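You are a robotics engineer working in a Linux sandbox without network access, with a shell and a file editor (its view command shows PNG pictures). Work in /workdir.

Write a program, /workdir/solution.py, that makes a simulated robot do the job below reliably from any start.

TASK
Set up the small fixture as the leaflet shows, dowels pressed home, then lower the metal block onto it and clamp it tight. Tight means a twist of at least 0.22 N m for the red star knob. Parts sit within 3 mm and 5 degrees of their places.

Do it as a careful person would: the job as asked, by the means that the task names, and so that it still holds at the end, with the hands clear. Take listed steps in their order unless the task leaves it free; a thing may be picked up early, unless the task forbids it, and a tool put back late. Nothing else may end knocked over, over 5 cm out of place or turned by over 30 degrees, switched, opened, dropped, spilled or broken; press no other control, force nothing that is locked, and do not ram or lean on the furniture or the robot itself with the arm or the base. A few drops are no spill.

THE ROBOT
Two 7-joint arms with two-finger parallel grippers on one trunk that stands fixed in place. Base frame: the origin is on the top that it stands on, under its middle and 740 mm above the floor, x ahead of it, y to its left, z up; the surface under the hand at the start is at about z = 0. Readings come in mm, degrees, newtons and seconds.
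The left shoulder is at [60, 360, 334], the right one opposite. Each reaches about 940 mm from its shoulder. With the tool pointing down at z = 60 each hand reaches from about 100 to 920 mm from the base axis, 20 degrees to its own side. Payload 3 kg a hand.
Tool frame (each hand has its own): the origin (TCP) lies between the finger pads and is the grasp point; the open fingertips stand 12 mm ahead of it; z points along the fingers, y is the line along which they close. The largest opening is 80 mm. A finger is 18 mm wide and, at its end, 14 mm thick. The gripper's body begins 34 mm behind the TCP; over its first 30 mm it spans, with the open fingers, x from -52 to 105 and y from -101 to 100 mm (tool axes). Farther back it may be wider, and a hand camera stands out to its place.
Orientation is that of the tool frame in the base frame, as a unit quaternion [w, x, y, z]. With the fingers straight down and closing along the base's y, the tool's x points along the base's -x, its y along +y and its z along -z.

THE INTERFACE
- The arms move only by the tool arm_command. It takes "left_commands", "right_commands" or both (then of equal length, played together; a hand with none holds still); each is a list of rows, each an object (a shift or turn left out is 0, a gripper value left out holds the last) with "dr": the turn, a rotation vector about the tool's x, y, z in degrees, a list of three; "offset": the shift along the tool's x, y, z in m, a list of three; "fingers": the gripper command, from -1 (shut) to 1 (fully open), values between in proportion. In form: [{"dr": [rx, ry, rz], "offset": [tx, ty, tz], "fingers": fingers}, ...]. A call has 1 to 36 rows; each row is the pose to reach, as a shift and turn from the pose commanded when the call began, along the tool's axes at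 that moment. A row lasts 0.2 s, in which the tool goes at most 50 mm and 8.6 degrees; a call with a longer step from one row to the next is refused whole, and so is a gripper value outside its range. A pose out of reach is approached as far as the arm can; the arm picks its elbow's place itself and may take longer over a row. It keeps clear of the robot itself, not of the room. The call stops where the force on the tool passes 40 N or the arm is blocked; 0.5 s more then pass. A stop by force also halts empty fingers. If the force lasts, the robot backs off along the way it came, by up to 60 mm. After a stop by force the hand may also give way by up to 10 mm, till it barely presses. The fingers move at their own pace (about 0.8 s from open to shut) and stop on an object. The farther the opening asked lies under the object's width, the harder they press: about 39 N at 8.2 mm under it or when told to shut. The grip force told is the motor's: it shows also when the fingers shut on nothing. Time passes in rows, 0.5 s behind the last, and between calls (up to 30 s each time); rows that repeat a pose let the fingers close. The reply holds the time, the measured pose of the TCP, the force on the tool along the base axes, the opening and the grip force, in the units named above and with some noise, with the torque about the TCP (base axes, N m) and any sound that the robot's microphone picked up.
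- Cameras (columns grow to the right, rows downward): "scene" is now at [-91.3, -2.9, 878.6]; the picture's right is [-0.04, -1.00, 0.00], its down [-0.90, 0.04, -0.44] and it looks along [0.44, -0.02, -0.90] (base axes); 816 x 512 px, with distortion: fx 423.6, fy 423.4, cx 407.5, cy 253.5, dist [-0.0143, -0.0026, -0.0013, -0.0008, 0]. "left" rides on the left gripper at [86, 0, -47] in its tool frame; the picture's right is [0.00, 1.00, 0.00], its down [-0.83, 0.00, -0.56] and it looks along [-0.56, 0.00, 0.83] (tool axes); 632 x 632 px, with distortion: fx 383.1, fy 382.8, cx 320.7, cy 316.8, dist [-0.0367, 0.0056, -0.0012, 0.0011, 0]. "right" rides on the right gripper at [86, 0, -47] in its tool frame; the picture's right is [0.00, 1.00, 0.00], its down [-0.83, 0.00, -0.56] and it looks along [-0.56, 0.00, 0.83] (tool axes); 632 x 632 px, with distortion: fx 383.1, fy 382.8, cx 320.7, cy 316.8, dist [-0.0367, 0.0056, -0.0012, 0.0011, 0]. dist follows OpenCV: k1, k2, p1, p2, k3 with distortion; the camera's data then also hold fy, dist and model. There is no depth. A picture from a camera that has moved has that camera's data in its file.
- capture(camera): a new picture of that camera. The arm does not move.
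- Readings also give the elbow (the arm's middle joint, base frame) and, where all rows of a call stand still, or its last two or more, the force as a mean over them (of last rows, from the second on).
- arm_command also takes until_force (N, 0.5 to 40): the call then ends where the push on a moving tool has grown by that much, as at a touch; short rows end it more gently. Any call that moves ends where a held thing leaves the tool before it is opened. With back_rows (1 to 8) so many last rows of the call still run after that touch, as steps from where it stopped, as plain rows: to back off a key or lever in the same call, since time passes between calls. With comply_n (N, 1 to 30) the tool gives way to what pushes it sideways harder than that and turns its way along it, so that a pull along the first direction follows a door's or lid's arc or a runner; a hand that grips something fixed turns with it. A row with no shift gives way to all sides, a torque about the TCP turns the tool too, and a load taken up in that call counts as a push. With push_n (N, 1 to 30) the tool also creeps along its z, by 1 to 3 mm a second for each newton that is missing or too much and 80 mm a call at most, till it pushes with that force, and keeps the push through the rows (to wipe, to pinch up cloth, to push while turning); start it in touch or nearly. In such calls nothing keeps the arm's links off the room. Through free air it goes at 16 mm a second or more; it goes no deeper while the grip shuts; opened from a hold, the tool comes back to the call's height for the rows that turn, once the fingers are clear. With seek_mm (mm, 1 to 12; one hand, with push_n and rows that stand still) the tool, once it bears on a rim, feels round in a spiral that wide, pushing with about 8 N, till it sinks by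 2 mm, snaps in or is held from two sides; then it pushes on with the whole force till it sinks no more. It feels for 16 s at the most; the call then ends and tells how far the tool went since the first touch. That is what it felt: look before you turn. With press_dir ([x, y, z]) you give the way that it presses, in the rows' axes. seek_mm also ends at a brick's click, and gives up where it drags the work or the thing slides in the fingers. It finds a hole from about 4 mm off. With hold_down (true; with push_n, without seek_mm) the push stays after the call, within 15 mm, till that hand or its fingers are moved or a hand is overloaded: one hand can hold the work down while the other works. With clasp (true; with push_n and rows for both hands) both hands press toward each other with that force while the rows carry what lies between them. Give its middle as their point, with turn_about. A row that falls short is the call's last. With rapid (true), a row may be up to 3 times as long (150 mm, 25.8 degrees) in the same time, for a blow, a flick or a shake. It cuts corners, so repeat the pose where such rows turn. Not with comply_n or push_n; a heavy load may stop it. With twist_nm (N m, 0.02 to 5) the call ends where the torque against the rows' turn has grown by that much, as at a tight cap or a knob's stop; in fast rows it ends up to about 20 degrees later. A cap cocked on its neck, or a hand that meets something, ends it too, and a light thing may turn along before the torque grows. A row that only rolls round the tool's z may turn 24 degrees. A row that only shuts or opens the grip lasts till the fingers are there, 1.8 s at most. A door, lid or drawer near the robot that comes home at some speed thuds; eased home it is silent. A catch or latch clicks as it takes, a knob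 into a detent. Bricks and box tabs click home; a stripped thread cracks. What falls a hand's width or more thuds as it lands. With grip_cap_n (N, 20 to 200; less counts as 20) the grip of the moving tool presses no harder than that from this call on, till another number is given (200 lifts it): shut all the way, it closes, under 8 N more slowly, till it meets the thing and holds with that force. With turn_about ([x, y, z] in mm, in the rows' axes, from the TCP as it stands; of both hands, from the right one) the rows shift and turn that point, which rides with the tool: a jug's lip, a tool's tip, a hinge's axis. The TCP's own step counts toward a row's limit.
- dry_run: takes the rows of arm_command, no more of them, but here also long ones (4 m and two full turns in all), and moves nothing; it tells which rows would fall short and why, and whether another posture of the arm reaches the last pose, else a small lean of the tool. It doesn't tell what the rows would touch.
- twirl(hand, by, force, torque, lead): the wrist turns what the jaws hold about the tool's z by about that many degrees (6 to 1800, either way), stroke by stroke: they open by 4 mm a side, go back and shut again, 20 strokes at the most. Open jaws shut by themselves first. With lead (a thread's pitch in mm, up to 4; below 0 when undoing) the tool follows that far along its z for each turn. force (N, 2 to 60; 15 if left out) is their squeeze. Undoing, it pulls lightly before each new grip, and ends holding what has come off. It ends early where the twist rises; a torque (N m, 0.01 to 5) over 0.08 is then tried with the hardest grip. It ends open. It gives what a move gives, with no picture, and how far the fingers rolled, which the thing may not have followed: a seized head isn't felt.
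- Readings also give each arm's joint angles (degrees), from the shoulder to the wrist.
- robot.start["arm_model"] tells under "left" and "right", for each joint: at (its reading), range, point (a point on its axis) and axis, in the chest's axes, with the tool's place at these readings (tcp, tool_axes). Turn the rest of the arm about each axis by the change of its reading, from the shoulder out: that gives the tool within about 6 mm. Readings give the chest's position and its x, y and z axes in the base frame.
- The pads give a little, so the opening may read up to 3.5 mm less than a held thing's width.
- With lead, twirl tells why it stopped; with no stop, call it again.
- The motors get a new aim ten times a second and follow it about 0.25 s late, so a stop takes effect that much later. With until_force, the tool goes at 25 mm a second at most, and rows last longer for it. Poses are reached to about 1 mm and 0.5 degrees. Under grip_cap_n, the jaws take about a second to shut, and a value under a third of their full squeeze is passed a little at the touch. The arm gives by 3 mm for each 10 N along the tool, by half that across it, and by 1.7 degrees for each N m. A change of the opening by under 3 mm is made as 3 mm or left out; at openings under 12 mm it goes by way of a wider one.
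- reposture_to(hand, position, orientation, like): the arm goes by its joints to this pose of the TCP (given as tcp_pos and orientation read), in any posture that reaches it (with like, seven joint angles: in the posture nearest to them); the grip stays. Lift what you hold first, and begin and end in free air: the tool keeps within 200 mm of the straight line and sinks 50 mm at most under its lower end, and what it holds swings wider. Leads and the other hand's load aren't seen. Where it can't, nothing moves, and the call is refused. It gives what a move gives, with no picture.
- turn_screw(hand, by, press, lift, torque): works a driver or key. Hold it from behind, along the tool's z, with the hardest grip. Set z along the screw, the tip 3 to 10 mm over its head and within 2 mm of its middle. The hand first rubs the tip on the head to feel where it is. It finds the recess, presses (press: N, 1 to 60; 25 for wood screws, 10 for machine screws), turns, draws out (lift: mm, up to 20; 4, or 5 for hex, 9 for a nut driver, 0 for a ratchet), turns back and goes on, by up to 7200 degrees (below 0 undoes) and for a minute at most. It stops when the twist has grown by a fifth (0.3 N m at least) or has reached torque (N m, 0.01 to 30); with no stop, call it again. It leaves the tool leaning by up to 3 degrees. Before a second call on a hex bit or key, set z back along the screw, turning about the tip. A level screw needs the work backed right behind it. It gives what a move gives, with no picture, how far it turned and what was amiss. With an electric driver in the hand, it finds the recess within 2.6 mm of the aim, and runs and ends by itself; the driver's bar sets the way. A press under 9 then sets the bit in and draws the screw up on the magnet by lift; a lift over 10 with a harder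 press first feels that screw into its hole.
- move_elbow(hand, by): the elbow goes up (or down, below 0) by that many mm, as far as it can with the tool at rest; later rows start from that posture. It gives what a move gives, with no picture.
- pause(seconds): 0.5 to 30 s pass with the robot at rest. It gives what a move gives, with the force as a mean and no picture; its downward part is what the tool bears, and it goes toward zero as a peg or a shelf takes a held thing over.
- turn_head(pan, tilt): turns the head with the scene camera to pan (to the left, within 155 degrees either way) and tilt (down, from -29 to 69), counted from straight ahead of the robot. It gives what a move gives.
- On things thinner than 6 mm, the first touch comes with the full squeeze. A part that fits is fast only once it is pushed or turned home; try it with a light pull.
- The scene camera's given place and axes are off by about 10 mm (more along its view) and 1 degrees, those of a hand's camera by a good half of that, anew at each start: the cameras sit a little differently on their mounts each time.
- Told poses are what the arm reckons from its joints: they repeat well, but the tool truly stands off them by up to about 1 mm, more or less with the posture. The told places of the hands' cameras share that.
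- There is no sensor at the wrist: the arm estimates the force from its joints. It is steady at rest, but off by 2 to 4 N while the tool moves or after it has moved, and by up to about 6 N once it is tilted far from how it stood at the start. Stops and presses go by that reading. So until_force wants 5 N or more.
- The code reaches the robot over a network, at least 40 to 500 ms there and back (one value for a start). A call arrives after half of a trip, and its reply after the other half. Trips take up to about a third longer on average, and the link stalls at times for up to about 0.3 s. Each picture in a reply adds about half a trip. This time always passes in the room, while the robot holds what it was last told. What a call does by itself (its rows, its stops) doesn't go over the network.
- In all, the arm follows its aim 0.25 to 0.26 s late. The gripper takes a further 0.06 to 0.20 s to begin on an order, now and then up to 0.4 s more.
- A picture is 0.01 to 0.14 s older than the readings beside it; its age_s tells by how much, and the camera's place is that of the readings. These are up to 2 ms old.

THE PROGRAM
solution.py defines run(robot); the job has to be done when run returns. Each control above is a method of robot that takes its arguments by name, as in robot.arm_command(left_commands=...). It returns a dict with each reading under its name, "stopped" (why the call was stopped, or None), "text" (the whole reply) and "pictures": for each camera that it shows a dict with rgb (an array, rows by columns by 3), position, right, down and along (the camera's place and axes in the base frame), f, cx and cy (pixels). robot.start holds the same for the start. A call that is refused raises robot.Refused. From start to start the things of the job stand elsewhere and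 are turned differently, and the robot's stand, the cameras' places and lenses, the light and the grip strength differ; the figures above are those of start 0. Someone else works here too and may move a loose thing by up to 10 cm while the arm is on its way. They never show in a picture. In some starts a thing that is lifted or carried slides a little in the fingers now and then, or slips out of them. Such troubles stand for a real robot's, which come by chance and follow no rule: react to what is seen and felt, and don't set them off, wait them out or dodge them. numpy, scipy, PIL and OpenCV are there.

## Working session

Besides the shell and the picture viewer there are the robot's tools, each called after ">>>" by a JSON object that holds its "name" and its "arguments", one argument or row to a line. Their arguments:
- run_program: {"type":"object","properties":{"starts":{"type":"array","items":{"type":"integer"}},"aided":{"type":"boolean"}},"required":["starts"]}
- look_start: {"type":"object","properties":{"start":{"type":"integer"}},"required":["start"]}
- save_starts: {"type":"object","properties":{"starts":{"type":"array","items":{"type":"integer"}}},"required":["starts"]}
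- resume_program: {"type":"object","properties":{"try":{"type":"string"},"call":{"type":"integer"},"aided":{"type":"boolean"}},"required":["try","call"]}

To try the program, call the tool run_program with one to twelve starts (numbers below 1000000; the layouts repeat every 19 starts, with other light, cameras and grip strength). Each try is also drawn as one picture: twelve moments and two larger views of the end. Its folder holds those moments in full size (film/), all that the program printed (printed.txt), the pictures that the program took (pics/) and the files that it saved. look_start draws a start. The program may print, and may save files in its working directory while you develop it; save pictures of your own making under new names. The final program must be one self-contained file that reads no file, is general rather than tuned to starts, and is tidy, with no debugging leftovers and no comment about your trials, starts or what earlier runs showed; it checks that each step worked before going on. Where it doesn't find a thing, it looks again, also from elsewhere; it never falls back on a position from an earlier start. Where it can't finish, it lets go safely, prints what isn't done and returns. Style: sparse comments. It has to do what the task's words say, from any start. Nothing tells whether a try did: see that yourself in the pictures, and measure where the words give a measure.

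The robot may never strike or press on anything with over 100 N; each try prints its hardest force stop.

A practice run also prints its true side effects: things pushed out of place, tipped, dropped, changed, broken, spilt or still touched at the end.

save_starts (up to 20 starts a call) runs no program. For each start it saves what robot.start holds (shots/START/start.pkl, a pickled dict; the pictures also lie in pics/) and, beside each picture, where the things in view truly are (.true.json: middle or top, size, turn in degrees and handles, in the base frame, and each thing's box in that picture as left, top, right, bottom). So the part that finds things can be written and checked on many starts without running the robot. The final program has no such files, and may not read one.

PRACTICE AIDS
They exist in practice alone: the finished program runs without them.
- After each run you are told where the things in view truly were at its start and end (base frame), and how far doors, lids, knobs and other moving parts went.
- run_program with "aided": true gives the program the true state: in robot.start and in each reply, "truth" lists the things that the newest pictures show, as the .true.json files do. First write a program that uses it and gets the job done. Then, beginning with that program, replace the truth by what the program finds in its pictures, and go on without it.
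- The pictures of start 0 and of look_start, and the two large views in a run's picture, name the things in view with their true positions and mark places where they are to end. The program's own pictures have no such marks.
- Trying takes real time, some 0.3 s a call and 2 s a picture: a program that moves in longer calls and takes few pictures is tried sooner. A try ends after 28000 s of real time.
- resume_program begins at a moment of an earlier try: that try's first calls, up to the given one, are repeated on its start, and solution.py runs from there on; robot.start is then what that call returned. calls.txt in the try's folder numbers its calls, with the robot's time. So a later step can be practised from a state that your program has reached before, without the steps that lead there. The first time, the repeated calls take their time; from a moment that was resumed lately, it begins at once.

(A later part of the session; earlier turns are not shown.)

```bash
cd /workdir && cat src/4_arm.py src/5_plan.py
```

```text
# ---------------------------------------------------------------- arms

CAMERA = pose((86, 0, -47), pitch=-34.2) @ pose(yaw=90)
ROBOT_BOXES = ([post(0, 0, 50, 0, 92), box(-100, 84, -28, 28, 88, 112), box(-50, 18, -18, 18, 112, 400)]
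               + [b for y in (360, -360) for b in (box(-100, 80, y - 98, y + 98, 0, 20), post(60, y, 68, 0, 110),
                                                   post(60, y, 58, 110, 240), post(60, y, 90, 240, 420))])


class Chain:
    """The joints of one arm, for many postures at once."""

    def __init__(self, model, chest):
        self.points = np.array(model["point"]) + chest
        self.axes = np.array(model["axis"]) / norm(model["axis"], axis=1)[:, None]
        self.at = np.array(model["at"])
        self.low, self.high = np.array(model["range"]).T
        self.tip = pose(np.array(model["tcp"]) + chest)
        self.tip[:3, :3] = Rotation.from_matrix(np.array(model["tool_axes"]).T).as_matrix()
        self.shoulder = self.points[1]
        self.hand = np.sign(self.axes[0, 2])

    def forward(self, q):
        R, t = np.tile(np.eye(3), (len(q), 1, 1)), np.zeros((len(q), 3))
        points, axes = [], []
        for j in range(7):
            points.append(R @ self.points[j] + t)
            axes.append(R @ self.axes[j])
            R = R @ Rotation.from_rotvec(np.outer(q[:, j] - self.at[j], self.axes[j]), degrees=True).as_matrix()
            t = points[-1] - R @ self.points[j]
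        return R @ self.tip[:3, 3] + t, R @ self.tip[:3, :3], np.stack(points, 1), np.stack(axes, 1)

    def polar(self, T, wrist=None):
        """A tool pose around the shoulder: radius, bearing, and the heading as far as the wrist is or can be wound."""
        x, y = T[:2, 3] - self.shoulder[:2]
        bearing = np.degrees(np.arctan2(y, x))
        middle = bearing - self.hand * ((self.low[6] + self.high[6]) / 2 if wrist is None else wrist)
        return np.array([np.hypot(x, y), bearing, middle + wrap(heading(T) - middle)])

    def solve(self, poses):
        """Plain elbow-up postures for the poses, and how far each stays from its joints' ends (-1: none)."""
        poses = np.array(poses)
        _, bearing, yaw = np.array([self.polar(T) for T in poses]).T
        q = np.tile([0.0, 10, 0, 120, 0, 60, 0], (len(poses), 1))
        q[:, 0], q[:, 6] = self.hand * bearing, self.hand * (bearing - yaw)
        for _ in range(30):
            tip, R, points, axes = self.forward(q)
            turn = Rotation.from_matrix(poses[:, :3, :3] @ R.transpose(0, 2, 1)).as_rotvec()
            error = np.c_[(poses[:, :3, 3] - tip) / 300, turn]
            J = np.concatenate([np.cross(axes, tip[:, None] - points) / 300, axes], 2).transpose(0, 2, 1)
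            ease = np.radians(0.3 * (np.clip(q, self.low + 25, self.high - 25) - q))
            ease[:, 2] -= np.radians(0.1 * q[:, 2])
            pull = np.linalg.solve(J @ J.transpose(0, 2, 1) + 2e-4 * np.eye(6), error[..., None] - J @ ease[..., None])
            step = np.degrees((J.transpose(0, 2, 1) @ pull)[..., 0] + ease)
            q = np.clip(q + step / np.maximum(1, np.abs(step).max(1, keepdims=True) / 20), self.low, self.high)
        room = np.minimum(q - self.low, self.high - q).min(1)
        return q, np.where(norm(error, axis=1) < 0.01, room, -1), points

    def sweep(self, a, b, wrist=None):
        """Poses on the straight way from a to b, bent where it comes too near to the robot's own posts."""
        start, end = self.polar(a, wrist), self.polar(b)
        spin, length = end[2] - start[2], norm(b[:3, 3] - a[:3, 3])
        tilt = untwist(inv(a) @ pose(yaw=-spin) @ b)[3:]
        own, path = self.shoulder[:2], []
        for t in np.linspace(0, 1, int(max(length / 30, abs(spin) / 12, norm(tilt) / 8)) + 2):
            T = pose(yaw=spin * t) @ a @ twist(np.r_[0, 0, 0, tilt * t])
            T[:3, 3] = a[:3, 3] + (b[:3, 3] - a[:3, 3]) * t
            bends = [(own, min(430, start[0] + (end[0] - start[0]) * t))]
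            bends += [(centre, min(radius, norm(a[:2, 3] - centre) + 2 * length * t, norm(b[:2, 3] - centre) + 2 * length * (1 - t)))
                      for centre, radius in ((own, 330), (own * (1, -1), 330), (np.zeros(2), 230))]
            for centre, radius in bends:
                T[:2, 3] += (T[:2, 3] - centre) * max(0, radius / norm(T[:2, 3] - centre) - 1)
            path.append(T)
        return path


class Arm:
    """One arm: its latest readings, its camera's mount, and what it holds."""

    def __init__(self, robot, side):
        self.robot, self.side = robot, side
        self.chain = Chain(robot.start["arm_model"][side], np.array(robot.start["chest position"]))
        self.outward = np.sign(self.chain.shoulder[1])
        self.home = tool(apply(pose((*self.chain.shoulder[:2], 400), 35 * self.outward), (450, 0, 0)), 0)
        self.mount, self.fixture = np.eye(4), None
        self.held, self.grip, self.gripped = None, None, 0
        self.read(robot.start)

    def read(self, reply):
        w, x, y, z = reply[self.side + "_orientation"]
        self.pose = pose(reply[self.side + "_tcp_pos"])
        self.pose[:3, :3] = Rotation.from_quat([x, y, z, w]).as_matrix()
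        self.force = np.array(reply[self.side + "_contact_force"])
        self.moment = np.array(reply[self.side + "_moment"])
        self.opening = reply[self.side + "_gripper_width"]
        self.joints = np.array(reply[self.side + "_joint angles"])
        self.stopped, self.text = reply["stopped"], reply["text"]

    def rows(self, poses):
        rows, turn = [], np.zeros(3)
        for T in poses:
            v = untwist(inv(self.pose) @ T)
            long_way = v[3:] * (1 - 360 / (norm(v[3:]) + 1e-9))
            turn = long_way if norm(v[3:]) > 1 and norm(long_way - turn) < norm(v[3:] - turn) else v[3:]
            rows.append({"offset": (v[:3] / 1000).tolist(), "dr": turn.tolist()})
        return rows

    def command(self, rows, **options):
        self.read(self.robot.arm_command(**{self.side + "_commands": rows}, **options))

    def follow(self, path, step=30, turn=7.5, settle=1, **options):
        """Runs through the poses in rows of at most `step` mm. Tells whether nothing stopped it."""
        poses, last = [], self.pose
        for T in path:
            v = untwist(inv(last) @ T)
            n = int(max(norm(v[:3]) / step, norm(v[3:]) / turn)) + 1
            poses += [last @ twist(v * k / n) for k in range(1, n + 1)]
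            last = T
        poses += poses[-1:] * settle
        while poses:
            count = 1
            while count < min(36, len(poses)) and norm(untwist(inv(self.pose) @ poses[count])[3:]) < 150:
                count += 1
            self.command(self.rows(poses[:count]), **options)
            gap = untwist(inv(self.pose) @ poses[count - 1])
            if self.stopped or norm(gap[:3]) > 12 or norm(gap[3:]) > 5:
                return False
            poses = poses[count:]
        return True

    def can_follow(self, *paths):
        """Asks the robot whether it can run through the paths, one after the other."""
        each = 36 // len(paths)
        poses = [path[round(k)] for path in paths for k in np.linspace(len(path) - 1, 0, min(each, len(path)))[::-1]]
        try:
            return "fall short" not in self.robot.dry_run(**{self.side + "_commands": self.rows(poses)})["text"]
        except self.robot.Refused:
            return False

    def holds(self):
        return bool(self.held) and self.opening > self.gripped - 4

    def load(self):
        return placed(self.grip, SHAPES[self.held].boxes) if self.held else []

    def set_opening(self, opening):
        if abs(opening - self.opening) > 1:
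            self.command([{"fingers": float(np.clip(opening / 40 - 1, -1, 1))}] * 2)

    def cover(self):
        return placed(self.pose, PALM[:1] + finger_boxes(self.opening))

    def body(self):
        """Rough boxes around the arm's links."""
        tip, _, (points,), _ = self.chain.forward(self.joints[None])
        joints = [points[1], points[3], points[5], tip[0]]
        return [post(x, y, 65, z - 65, z + 65) for a, b in zip(joints, joints[1:]) for x, y, z in np.linspace(a, b, 6)]

    def view(self):
        return View(self.robot.capture(camera=self.side)["pictures"][self.side], self.mount, self.cover())

    def raise_elbow(self):
        """Raises an elbow that has swung far aside."""
        plain, now = self.chain.solve([self.pose])[2], self.chain.forward(self.joints[None])[2]
        if plain[0, 3, 2] - now[0, 3, 2] > 50:
            with contextlib.suppress(self.robot.Refused):
                self.read(self.robot.move_elbow(hand=self.side, by=400))

    def unwind(self):
        """Takes the joints back to the plain posture at home, in steps so small that the hand's way is known."""
        plain = self.chain.solve([self.home])[0][0]
        off = np.abs(plain - self.joints).max()
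        steps = np.linspace(self.joints, plain, int(off / 30) + 2)[1:]
        for q, tip, R in zip(steps, *self.chain.forward(steps)[:2]) if off > 12 else ():
            T = pose(tip)
            T[:3, :3] = R
            T = self.home if np.allclose(q, plain) else T
            x, y, z, w = Rotation.from_matrix(T[:3, :3]).as_quat().tolist()
            self.read(self.robot.reposture_to(hand=self.side, position=T[:3, 3].tolist(), orientation=[w, x, y, z], like=q.tolist()))
# ---------------------------------------------------------------- planning

WIDTHS = {"plate": 56, "block": 56, "strap": 24, "knob": 38, "thin": 12, "thick": 16}
HAND_CORNERS = np.vstack([apply(B, corners(half)) for B, half in PALM])
ROBOT_POINTS = skin(ROBOT_BOXES, 20)
JAW_SLACK = 16
DOWEL_START = 7.5
FLAT = pose(pitch=-90)
ROUGH_PITCHES = (-45, -35, -27, -22, -12, 0, 20, 35, 45, 50)
BODIES = {name: SHAPES[whole(name)].hull for name in WIDTHS}
BODIES["knob"] = np.vstack([BODIES["knob"], turned((-11.5, 8.5))])


def tip_depth(pitch):
    """How far the pads' lowest corner lies under the TCP."""
    return 12 * np.cos(np.radians(pitch)) + 9 * abs(np.sin(np.radians(pitch)))


def grasps(name):
    """Tool poses in the frame of a part with which it can be fitted: pose, width and cost."""
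    floor, width = 1.5 - SHAPES[name].half[0 if name in DOWELS else 2], WIDTHS[name]
    if name in ("plate", "block"):
        for side, pitch, off in itertools.product((1, -1), (0, 15, 30, 40), (0, 12, 18, 24, 30, 38)):
            z = floor + tip_depth(pitch) if name == "plate" else 17
            yield tool((0, -side * off, z), -90 * side, pitch), width, off / 8 + pitch / 40
    elif name == "strap":
        for yaw, pitch, x in itertools.product((0, 180), (0, 20, -12), (0, -10, -20)):
            yield tool((x, 0, floor + tip_depth(pitch)), yaw, pitch), width, abs(x) / 15 + abs(pitch) / 15 + (yaw == 0) / 2
    elif name == "knob":
        yield tool((0, 0, 4), 0), width, 0
    else:
        # A leaning hand leaves the dowel's -z end free and can stand it upright.
        for pitch in (45, 35, -22):
            at = (tip_depth(90 - abs(pitch)) + DOWEL_START - 12.5, 0, floor + tip_depth(pitch))
            yield FLAT @ tool(at, 180 * (pitch < 0), pitch), width, abs(pitch - 45) / 60


def rough_grasps(name):
    """Tool poses with which a part can be moved about on the table."""
    if name in DOWELS:
        for (yaw, width), pitch in itertools.product(((0, 0), (20, 8), (-20, 8), (90, 28 - WIDTHS[name])), (0, 25, 45, 60)):
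            at = (0, 0, 1.5 - SHAPES[name].half[0] + tip_depth(pitch))
            yield FLAT @ tool(at, yaw, pitch), WIDTHS[name] + width, abs(yaw) / 40 + pitch / 40
    elif name == "knob":
        for pitch in (0, 20, 35, 50):
            yield tool((0, 0, 6), 0, pitch), WIDTHS[name], pitch / 30
    else:
        yield from grasps(name)
        for yaw, pitch, x in itertools.product((0, 180), (0, 20, 40, 55), (0, -20, 20, -34, 34)) if name == "strap" else ():
            yield tool((x, 0, tip_depth(pitch) - 4.5), yaw, pitch), WIDTHS[name], abs(x) / 15 + pitch / 15


def hand_fits(T, opening, points):
    """Whether the hand at T stays off the table, and its fingers off the points."""
    fingers = placed(T, finger_boxes(opening) + finger_boxes(opening + JAW_SLACK))
    return (apply(T, HAND_CORNERS)[:, 2].min() > 4 and min(apply(B, corners(half))[:, 2].min() for B, half in fingers) > 1
            and distance(points, fingers) > 1)


def any_grasps(name, T, points):
    """Tool poses in the frame of a part that lies anyhow, among the points: pose, width and cost."""
    half, up = SHAPES[name].half, T[2, :3]
    if name in ROUND:
        axes = [np.cross(Z, up)] if abs(up[2]) < 0.95 else [pose(yaw=yaw)[:3, 0] for yaw in range(0, 180, 30)]
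    else:
        axes = [axis for axis in (X, Y, Z) if half @ axis < 32 and abs(up @ axis) < 0.75]
    pad = np.array(list(itertools.product(range(-8, 9, 2), [0], range(-7, 12, 2))))
    # The pads touch a round part only near its axis.
    low, high, full = ((-4, -4, -4 if name == "knob" else -10), (4, 4, 10), 0.35) if name in ROUND else (-half, half, 1)
    for y, pitch in itertools.product([axis * side / norm(axis) for axis in axes for side in (1, -1)], ROUGH_PITCHES):
        width, first = 2 * (half[0] if name in ROUND else half @ np.abs(y)), Z if abs(y[2]) < 0.5 else X
        down, grasp, found = y * (up @ y) - up, np.eye(4), []
        grasp[:3, :3] = np.array([np.cross(y, down / norm(down)), y, down / norm(down)]).T @ pose(pitch=pitch)[:3, :3]
        steps = [np.outer(np.linspace(-1, 1, 13) * (np.abs(way) @ half + 3), way) for way in (first, np.cross(y, first))]
        for at in (steps[0][:, None] + steps[1]).reshape(-1, 3):
            touch = apply(shifted(grasp, at), pad)
            overlap = ((touch > low) & (touch < high)).all(1).mean() / full
            if overlap > (0.55 if name in ROUND else 0.35):
                found.append((norm(at) / 15 + 4 * (1 - overlap), shifted(grasp, at)))
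        for cost, G in sorted(found, key=lambda pair: pair[0]):
            if distance(SHAPES[name].points, placed(G, PALM)) > 3 and hand_fits(T @ G, width, points):
                yield G, width, cost + abs(pitch) / 40


def turnings(name, T, points):
    """Grasps of a fallen part, each with an attitude in which it can then be set down; the most helpful first."""
    half, found = SHAPES[name].half, {}
    for grasp, width, cost in any_grasps(name, T, points):
        y = grasp[:3, 1]
        first = Z if abs(y[2]) < 0.5 else X
        for up, short in itertools.product((first, -first, np.cross(y, first), np.cross(first, y)), (0, 7, -7, 14, -14)):
            tipping = np.degrees(np.arctan2(np.abs(np.cross(y, up)) @ half, np.abs(up) @ half))
            key, rest = (*grasp[:3, :3].round(2).flat, *up.round(2)), np.eye(4)
            rest[:3, :3] = pose(pitch=short)[:3, :3] @ np.array([np.cross(y, up), y, up])
            rest[2, 3] = -apply(rest, BODIES[name])[:, 2].min()
            tilt = angle_between((rest @ grasp)[:3, 2], -Z)
            total = cost + 20 * turns_left(name, up) + abs(short) / 4 + tilt / 40
            if abs(short) < tipping / 2 and tilt < 60 and total < found.get(key, [np.inf])[0] and hand_fits(rest @ grasp, width, []):
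                found[key] = total, grasp, width, rest
    return [option[1:] for option in sorted(found.values(), key=lambda option: option[0])]


def alike(name, T):
    """The poses in which a lying part looks the same."""
    turns = {"knob": range(0, 360, 36), "thin": (0, 180), "thick": (0, 180)}.get(name, (0,))
    return [moved(T, T[:2, 3], turn) for turn in (turns if lies_right(name, T) else (0,))]


def moved(T, to, turn=0):
    return pose((*to, 0), turn) @ pose((*-T[:2, 3], 0)) @ T


def seats(name):
    """The poses in the fixture in which a part may be let go."""
    if name in DOWELS:
        return [pose((*SEATS[name][:2, 3], PALLET_TOP + 14 - DOWEL_START), yaw) for yaw in range(0, 360, 15)]
    if name == "knob":
        return [SEATS[name] @ pose(yaw=yaw) for yaw in range(0, 360, 30)]
    return [SEATS[name]]


def looking(target, yaw, pitch, span):
    """The tool pose that aims the hand's camera at a point."""
    camera = tool((0, 0, 0), yaw, pitch) @ CAMERA
    return tool(target - camera[:3, 2] * span - camera[:3, 3], yaw, pitch)


def near(points, centre, radius):
    return points[norm(points - centre, axis=1) < radius]


def links(joints):
    """Points along the forearm and wrist."""
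    return np.vstack([np.linspace(joints[3], joints[5], 8), joints[6]])


class Room:
    """What stands around one arm, as boxes and as points."""

    def __init__(self, arm, things, extra):
        self.arm, self.chain = arm, arm.chain
        # A wall may stand close behind the leaflet.
        self.back = (things["leaflet"] @ LEAFLET_BOARD)[0, 3] + 110 if "leaflet" in things else 670
        self.boxes = boxes_of(things)
        self.goods = np.vstack([apply(T, SHAPES[name].points) for name, T in things.items()] + [skin(extra, 20)])
        self.points = np.vstack([self.goods, ROBOT_POINTS])

    def gap(self, T, opening, load=(), trust=0):
        """The least distance from a hand with its load to anything; the table does not count for the fingers."""
        boxes = placed(T, [*PALM, *load]) + placed(raised(T, 7), finger_boxes(opening))
        outline = apply(T, np.vstack([HAND_CORNERS, *(apply(B, corners(half)) for B, half in load)]))
        goods, robot = (distance(near(points, apply(T, (0, 0, -90)), 240), boxes) for points in (self.goods, ROBOT_POINTS))
        return min(goods, robot + trust, outline[:, 2].min(), self.back - outline[:, 0].max(), 60)

    def arm_is_clear(self, joints):
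        points = links(joints)
        return min(points[:, 2].min(), distance(points, self.boxes), self.back - points[:, 0].max()) > 66

    def strain(self, poses, opening, lifts=(0, 30, 60), least=4, swing=False):
        """A cost for each pose with its way up: high where it is tight or hard to reach, infinite if impossible."""
        costs, places = np.full(len(poses), np.inf), np.array(poses)[:, :3, 3]
        _, play, joints = self.chain.solve([raised(T, lift) for lift in (lifts[0], lifts[-1]) for T in poses])
        play = play.reshape(2, -1).min(0)
        own, other = (norm(places[:, :2] - self.chain.shoulder[:2] * (1, side), axis=1) for side in (1, -1))
        # By swinging its elbow, the arm gets nearer to its foot than in a plain posture.
        play = np.maximum(play, 3 * (swing & (own < 330) & (places[:, 2] < 100)))
        across = np.abs(places[:, 1] - self.chain.shoulder[1])
        for k in np.flatnonzero(play > 2):
            if self.arm_is_clear(joints[k]) and self.gap(poses[k], opening) >= least:
                gap = min(self.gap(raised(poses[k], lift), opening) for lift in lifts)
                if gap >= least:
                    costs[k] = 4 * least / gap + 25 / min(play[k], 40) + max(0, across[k] - 480) / 60 + 2 * (other[k] < 290)
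        return costs

    def route(self, a, b, opening, load=()):
        """A way from a to b that rises no higher than it must. A load stays low where it can."""
        path = self.chain.sweep(a, b, self.arm.joints[6] if a is self.arm.pose else None)
        margins = [min(20, self.gap(raised(T, 300), opening, load, 16)) for T in path]
        heights = np.array([T[2, 3] for T in path])
        if load:
            heights[1:-1] = heights.min()
        for _ in range(22):
            heights = np.minimum(np.maximum.accumulate(heights), np.maximum.accumulate(heights[::-1])[::-1])
            path = [raised(T, z - T[2, 3]) for T, z in zip(path, heights)]
            _, play, joints = self.chain.solve(path)
            tight = [T[2, 3] < 440 and (self.gap(T, opening, load, 16) < margins[k] or play[k] > 0 and not self.arm_is_clear(joints[k]))
                     for k, T in enumerate(path)]
            if not any(tight):
                break
            heights += 20 * np.array(tight)
        return [raised(T, heights[max(0, k - 1):k + 2].max() - T[2, 3]) for k, T in enumerate(path)] + [b]

    def routes(self, goal, opening, load=()):
        """The direct way from where the arm is, and then ways round."""
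        start = self.arm.pose
        yield self.route(start, goal, opening, load)
        asides = [shifted(start, pose(yaw=yaw)[:3, 0] * 100 + 30 * Z) for yaw in (0, 45, -45, 90, -90)]
        for via in [*asides, tool((380, 60 * self.arm.outward, 320), 0), self.arm.home]:
            if self.gap(via, opening, load) > 15 and self.chain.solve([via])[1][0] > 5:
                yield self.route(start, via, opening, load) + self.route(via, goal, opening, load)
```

```bash
cd /workdir && sed -n 1,340p src/6_job.py
```

```text
# ---------------------------------------------------------------- the job

STEPS = ("plate", "thin", "thick", "block", "strap", "knob")
# How far over its seat a part first meets the fixture, how far over it it may be let go, and the push to get it there.
ENTRIES = {"plate": (PIN_TOP - POST_TOP, 3, 10), "thin": (DOWEL_START, 4, 8), "thick": (DOWEL_START, 4, 8),
           "block": (14, 3, 13), "strap": (STUD_TOP - BLOCK_TOP, 3, 10), "knob": (STUD_TOP - STRAP_TOP, 12, 10)}
TWIST = 0.45


class Workplace:
    """Knows where things are, and moves the arms among them."""

    def __init__(self, robot):
        self.robot = robot
        self.arms = [Arm(robot, side) for side in ("left", "right")]
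        self.things = {}
        self.members = alone("fixture")
        self.scene_shift = np.zeros(3)
        self.overview = None
        self.fallen = set()

    def known(self, arm, *without):
        """The poses of all things, the fixture's as this arm reckons it."""
        fixture = self.things.get("fixture") if arm.fixture is None else arm.fixture
        poses = {**self.things, **{name: fixture @ seat for name, seat in self.members.items() if fixture is not None}}
        return {name: T for name, T in poses.items() if name not in (*without, arm.held)}

    def room(self, arm, *without):
        other, = (other for other in self.arms if other is not arm)
        return Room(arm, self.known(arm, *without), placed(other.home, PALM))

    def move(self, arm, goal):
        arm.raise_elbow()
        path = next((path for path in self.room(arm).routes(goal, arm.opening, arm.load()) if arm.can_follow(path)), None)
        if path is None:
            raise Trouble(f"the {arm.side} arm finds no way")
        if not arm.follow(path, settle=2):
            raise Trouble(f"the {arm.side} arm was stopped on its way: {arm.stopped}")

    def park(self, arm):
        if norm(arm.pose[:3, 3] - arm.home[:3, 3]) > 10:
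            try:
                self.move(arm, arm.home)
            except Trouble:
                arm.follow([raised(arm.pose, max(0, 380 - arm.pose[2, 3]))], until_force=15)
                self.move(arm, arm.home)
            arm.raise_elbow()
            with contextlib.suppress(self.robot.Refused):
                arm.unwind()

    def make_way(self, arm):
        for other in self.arms:
            if other is not arm:
                self.park(other)

    def travel(self, arm, goal):
        self.make_way(arm)
        self.move(arm, goal)

    def go_to_best(self, poses, opening, least, arms=None, without=(), costs=0):
        """Takes the arm that suits best to the easiest of the poses."""
        options = []
        for arm in arms or self.arms:
            strain = self.room(arm, *without).strain(poses, opening, (0, 30), least) + costs
            options += [(cost, arm, T) for cost, T in zip(strain, poses) if np.isfinite(cost)]
        for _, arm, T in sorted(options, key=lambda option: option[0])[:40]:
            self.make_way(arm)
            if not arm.can_follow(self.room(arm).route(arm.pose, T, opening)):
                self.park(arm)
                if not arm.can_follow(self.room(arm).route(arm.pose, T, opening)):
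                    continue
            arm.set_opening(opening)
            self.travel(arm, T)
            return arm
        raise Trouble("no hand can get there")

    def look_at(self, target, marks=(), pitches=(30, 15, 45, 0), yaws=range(0, 360, 30), span=210, arms=None, without=()):
        """A hand's picture of a point, from a side where nothing hides the marks."""
        poses = [looking(target, yaw, pitch, span) for pitch in pitches for yaw in yaws]
        boxes = boxes_of(self.known(self.arms[0], *without))
        marks = np.vstack([target, *marks])
        costs = [20 * hidden((T @ CAMERA)[:3, 3], marks, boxes, 2).mean() + k // len(yaws) / 2 for k, T in enumerate(poses)]
        arm = self.go_to_best(poses, 80, 15, arms, costs=np.array(costs))
        return arm, arm.view()

    def notice(self, view, again):
        """Searches a view for the loose things: where they were, if `again`, and then everywhere."""
        finder = Finder(view)
        if "fixture" in self.things:
            finder.explain(boxes_of({name: self.things["fixture"] @ seat for name, seat in self.members.items()}))
        loose = [name for name in FACES if name not in self.things or again and name not in self.members]
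        loose = [name for name in loose if name == "fixture" or name not in self.members]
        for name in [name for name in loose if name in self.things]:
            T = finder.find(name, around(self.things[name], 22))
            if T is not None:
                loose.remove(name)
                finder.explain(boxes_of({name: T}))
        if not again:
            finder.explain(boxes_of(self.things))
        missed = []
        for name in loose:
            T = finder.find(name)
            if T is None:
                missed.append(name)
            else:
                self.things[name] = T
                finder.explain(boxes_of({name: T}))
        return missed

    def scene(self):
        view = View(self.robot.capture(camera="scene")["pictures"]["scene"])
        view.pose = shifted(view.pose, self.scene_shift)
        return view

    def survey(self):
        for arm in self.arms:
            self.park(arm)
        view = self.scene()
        missed = self.notice(view, True)
        self.overview = view, dict(self.things), [B for arm in self.arms for B in arm.body()]
        return missed

    def search(self, name):
        """Looks over the whole mat with the hands' cameras."""
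        self.things.pop(name, None)
        for x, y in ((330, -330), (330, 330), (200, 0), (520, -430), (520, 430), (450, 0), (250, -520), (250, 520)):
            try:
                _, view = self.look_at((x, y, 0), span=380)
            except Trouble:
                continue
            if name not in self.notice(view, False):
                return
        raise Trouble(f"the {name} is nowhere to be seen")

    def calibrate(self, arm):
        """Finds the fixture as this arm reckons it, and how the arm's camera sits."""
        views, guess = [], self.things["fixture"]
        boxes = boxes_of(self.known(arm, "fixture"))
        for yaw, pitch, span in ((0, 30, 280), (45, 15, 280), (-90, 0, 260), (-135, 15, 280), (-45, 10, 260), (-180, 30, 280)):
            try:
                _, view = self.look_at(apply(guess, (31, 0, 10)), (), (pitch,), [heading(guess) + yaw * arm.outward], span, [arm],
                                       ["fixture"])
            except Trouble:
                continue
            for depth in (0, 12, -12, 24, -24):
                view.pose = view.told @ pose((0, 0, depth))
                T = Finder(view).find("fixture", around(guess @ pose((31, 0, 0)), 60))
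                if T is not None:
                    T, fits = fit([view], alone("fixture"), T, [20, 20, 20, 1, 1, 3], boxes, (14, 8, 5, 3, 2))
                    if fits > 0.7:
                        views.append((view, T))
                        break
            if len(views) == 4:
                break
        if len(views) < 3:
            raise Trouble("the fixture is not seen well")
        fixture, mount, misfit = calibrate(views, lying("fixture", *views[0][1][:2, 3], heading(views[0][1])), boxes)
        if misfit > 0.6:
            raise Trouble("the pictures of the fixture disagree")
        arm.fixture, arm.mount = fixture, mount
        shift = np.r_[fixture[:2, 3] - guess[:2, 3], 0]
        self.scene_shift += shift
        self.things = {**{name: shifted(T, shift) for name, T in self.things.items()}, "fixture": fixture}

    def refresh(self, arm, view, *without):
        """Corrects the poses of the loose things that a hand's picture shows."""
        for name, T in self.known(arm, *self.members, *without).items():
            if norm(T[:3, 3] - view.eye) < (600 if name == "leaflet" else 380):
                T, fits = refit(view, name, T, boxes_of(self.known(arm, name)), 7)
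                if fits > 0.65:
                    self.things[name] = T

    def inspect(self, name):
        """Finds a part with a hand's camera, with the way round that it lies."""
        if name in self.survey() and name not in self.things:
            self.search(name)
        for attempt in range(4):
            T = self.things[name]
            marks = apply(T, corners(SHAPES[name].half))
            if name == "block":
                yaws = [heading(T) + side + turn for side in (0, 180) for turn in (0, 20, -20, 35, -35)]
                arm, view = self.look_at(T[:3, 3], marks, (0, -12, 8, -24), yaws, 230, without=[name])
            else:
                arm, view = self.look_at(T[:3, 3], marks, without=[name])
            finder = Finder(view)
            finder.explain(boxes_of({member: arm.fixture @ seat for member, seat in self.members.items()}))
            found = finder.find(name, around(T, 25))
            if found is None:
                finder.explain(boxes_of(self.known(arm, name, *self.members)))
                found = finder.find(name, around(T, 130))
                if found is not None:
                    self.things[name] = found
                    continue
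            if found is None:
                if name in self.survey() or attempt:
                    self.search(name)
                continue
            seen = finder.dowel_name(found) if name in DOWELS else name
            if seen != name and seen not in self.members:
                self.things[name], self.things[seen] = self.things.get(seen), lying(seen, *found[:2, 3], heading(found))
                if self.things[name] is None:
                    self.search(name)
                continue
            self.things[name] = {"block": finder.facing_front, "knob": finder.on_lobe}.get(name, np.array)(found)
            self.refresh(arm, view, name)
            return
        raise Trouble(f"the {name} is not seen well")

    def hunt(self, name, spot, seeds):
        """Looks at a spot from three sides for a part in any attitude. Gives the likeliest pose and the share that fits."""
        half, views = SHAPES[name].half, []
        self.things[name] = pose(spot + (0, 0, half.max() - 10)) @ FACE_FRAMES["+" + "xyz"[half.argmax()]]
        for side in (0, 120, 240):
            with contextlib.suppress(Trouble):
                arm, view = self.look_at(spot + (0, 0, 8), (), (0, 15, -12, 30), range(side - 40, side + 41, 20),
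                                         200 + 1.3 * half.max(), without=[name])
                view.pose = self.things["fixture"] @ inv(arm.fixture) @ view.pose
                views.append(view)
        del self.things[name]
        things = {**self.things, **{member: self.things["fixture"] @ seat for member, seat in self.members.items()}}
        seeds = [T for T in seeds if norm(T[:2, 3] - spot[:2]) < 60]
        return Hunt(views, name, spot, things).find(seeds) if len(views) > 1 else (None, 0)

    def likely_spots(self, name):
        """Where a fallen part may be: where it shows on the mat, where the scene has changed, and out of the head's sight."""
        before, stood, arms = self.overview
        last = self.things.get(name)
        if name not in self.survey():
            yield self.things[name][:3, 3]
        after, stand, arms_now = self.overview
        known = [B for things in (stood, stand) for other, T in things.items() for B in boxes_of({other: T}) if other != "fixture"]
        fixture, size = self.things["fixture"], 2.7 * np.sqrt(np.sort(SHAPES[name].half)[1:].prod())
        found = changes(before, after, known + arms + arms_now, boxes_of(self.known(self.arms[0], name)))
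        for spot, _ in sorted(found, key=lambda pair: abs(np.log(pair[1] / size)) + norm(pair[0] - fixture[:3, 3]) / 300)[:3]:
            yield spot
        if last is not None:
            yield last[:3, 3]
        yield from apply(fixture, [(65, 35, 10), (65, -35, 10), (130, 0, 10), (0, 0, 10)])
        with contextlib.suppress(Trouble):
            self.search(name)
            yield self.things[name][:3, 3]

    def locate(self, name):
        """Finds a part that has fallen. A weak match counts only at the likeliest spot, and if the next has none better."""
        seeds = [self.things["fixture"] @ raised(SEATS[name], 3)] + [T for other, T in self.things.items() if other == name]
        overview, tried, found = self.overview, [], []
        for spot in self.likely_spots(name):
            if all(norm(spot - other) > 15 for other in tried):
                tried.append(spot)
                found.append(self.hunt(name, spot, seeds))
                T, share = max(found, key=lambda pair: pair[1])
                if share > (0.38 if len(found) == 2 else 0.5):
                    self.things[name] = T
                    self.overview = self.overview[0], dict(self.things), self.overview[2]
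                    return T
        self.overview = overview
        raise Trouble(f"the {name} is nowhere to be seen")


class Job(Workplace):
    """Handles the parts."""

    def fittings(self, name):
        """The ways to hold a part so that it can be fitted: cost, arm, grasp, width and seat."""
        found = []
        for arm in self.arms:
            room = self.room(arm, name)
            for grasp, width, cost in grasps(name):
                strain = room.strain([arm.fixture @ seat @ grasp for seat in seats(name)], width + 8, (0, 30, 60, 90))
                found += [(cost + strain[k], arm, grasp, width, seats(name)[k])
                          for k in strain.argsort()[:3] if np.isfinite(strain[k])]
        return found

    def picks(self, name, poses, ways):
        """Pairs poses of a part with ways to hold it, cheapest first."""
        found = []
        for arm in self.arms:
            pairs = [(way, T) for way in ways if way[1] is arm for T in poses]
            for width in {way[3] for way, _ in pairs}:
                some = [(way, T) for way, T in pairs if way[3] == width]
                strain = self.room(arm, name).strain([T @ way[2] for way, T in some], width + JAW_SLACK, swing=ways[0][4] is None)
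                found += [(way[0] + cost, T, *way[1:]) for (way, T), cost in zip(some, strain) if np.isfinite(cost)]
        return sorted(found, key=lambda pick: pick[0])

    def way_to(self, arm, T, width):
        self.make_way(arm)
        arm.raise_elbow()
        return self.room(arm).route(arm.pose, raised(T, 50), width + JAW_SLACK) + [T]

    def holds(self, name, T, ways, tries=12):
        """The picks of a part at T that the robot says it can go for, cheapest first."""
        asked = dict.fromkeys(self.arms, 0)
        for pick in self.picks(name, alike(name, T), ways):
            _, place, arm, grasp, width, _ = pick
            asked[arm] += 1
            if asked[arm] <= tries and arm.can_follow(self.way_to(arm, place @ grasp, width)):
                yield pick

    def can_carry(self, arm, name, grasp, width, T, goal, over, rise=np.inf, plain=False):
        """Whether the arm can go for the part and take it from T to the goal, rising no more than so much on the way."""
        load = placed(inv(grasp), SHAPES[name].boxes)
        start, end = raised(T @ grasp, 25), raised(goal @ grasp, over)
        on = self.room(arm, name).route(start, end, width, load) + [goal @ grasp]
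        return (max(P[2, 3] for P in on) < max(start[2, 3], end[2, 3]) + rise and (not plain or arm.chain.solve(on)[1].min() > 2)
                and arm.can_follow(self.way_to(arm, T @ grasp, width), on))

    def bring(self, name):
        """Picks a part up, first moving it to where it can be taken the right way if need be. Gives arm and seat."""
        ways = self.fittings(name)
        for _ in range(4):
            self.inspect(name)
            for _, T, arm, grasp, width, seat in self.holds(name, self.things[name], ways):
                if self.can_carry(arm, name, grasp, width, T, arm.fixture @ seat, ENTRIES[name][0] + 25, plain=True):
                    self.pick(arm, name, T, grasp, width)
                    return arm, seat
            for arm in self.arms:
                self.park(arm)
            if not self.carry_off(name, self.shifts(name, ways)):
                self.drag(name)
        raise Trouble(f"the {name} cannot be taken the right way")

    def rough_ways(self, name):
        T = self.things[name]
        found = rough_grasps(name) if lies_right(name, T) else list(any_grasps(name, T, []))[::15]
        return [(cost, arm, grasp, width, None) for grasp, width, cost in found for arm in self.arms]

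    def free_spots(self, name, start):
        """Open places on the mat, the best first."""
        points = self.room(self.arms[0], name).points[:, :2]
        radius, rated = norm(SHAPES[name].half), []
        for spot in itertools.product(range(160, 540, 40), range(-440, 441, 40)):
            clear = norm(points - spot, axis=1).min() - radius
            if clear > 20:
                rated.append((norm(start - spot) / 100 + 6 * max(0, 1 - clear / 100), spot))
        return [spot for _, spot in sorted(rated)]

    def carry_off(self, name, moves):
        """Makes the first of the moves that the arm can make, if possible one that stays low. Tells whether it did."""
        low, any_height = itertools.tee(itertools.islice(moves, 60))
        for some, rise in ((itertools.islice(low, 30), 45), (any_height, np.inf)):
```

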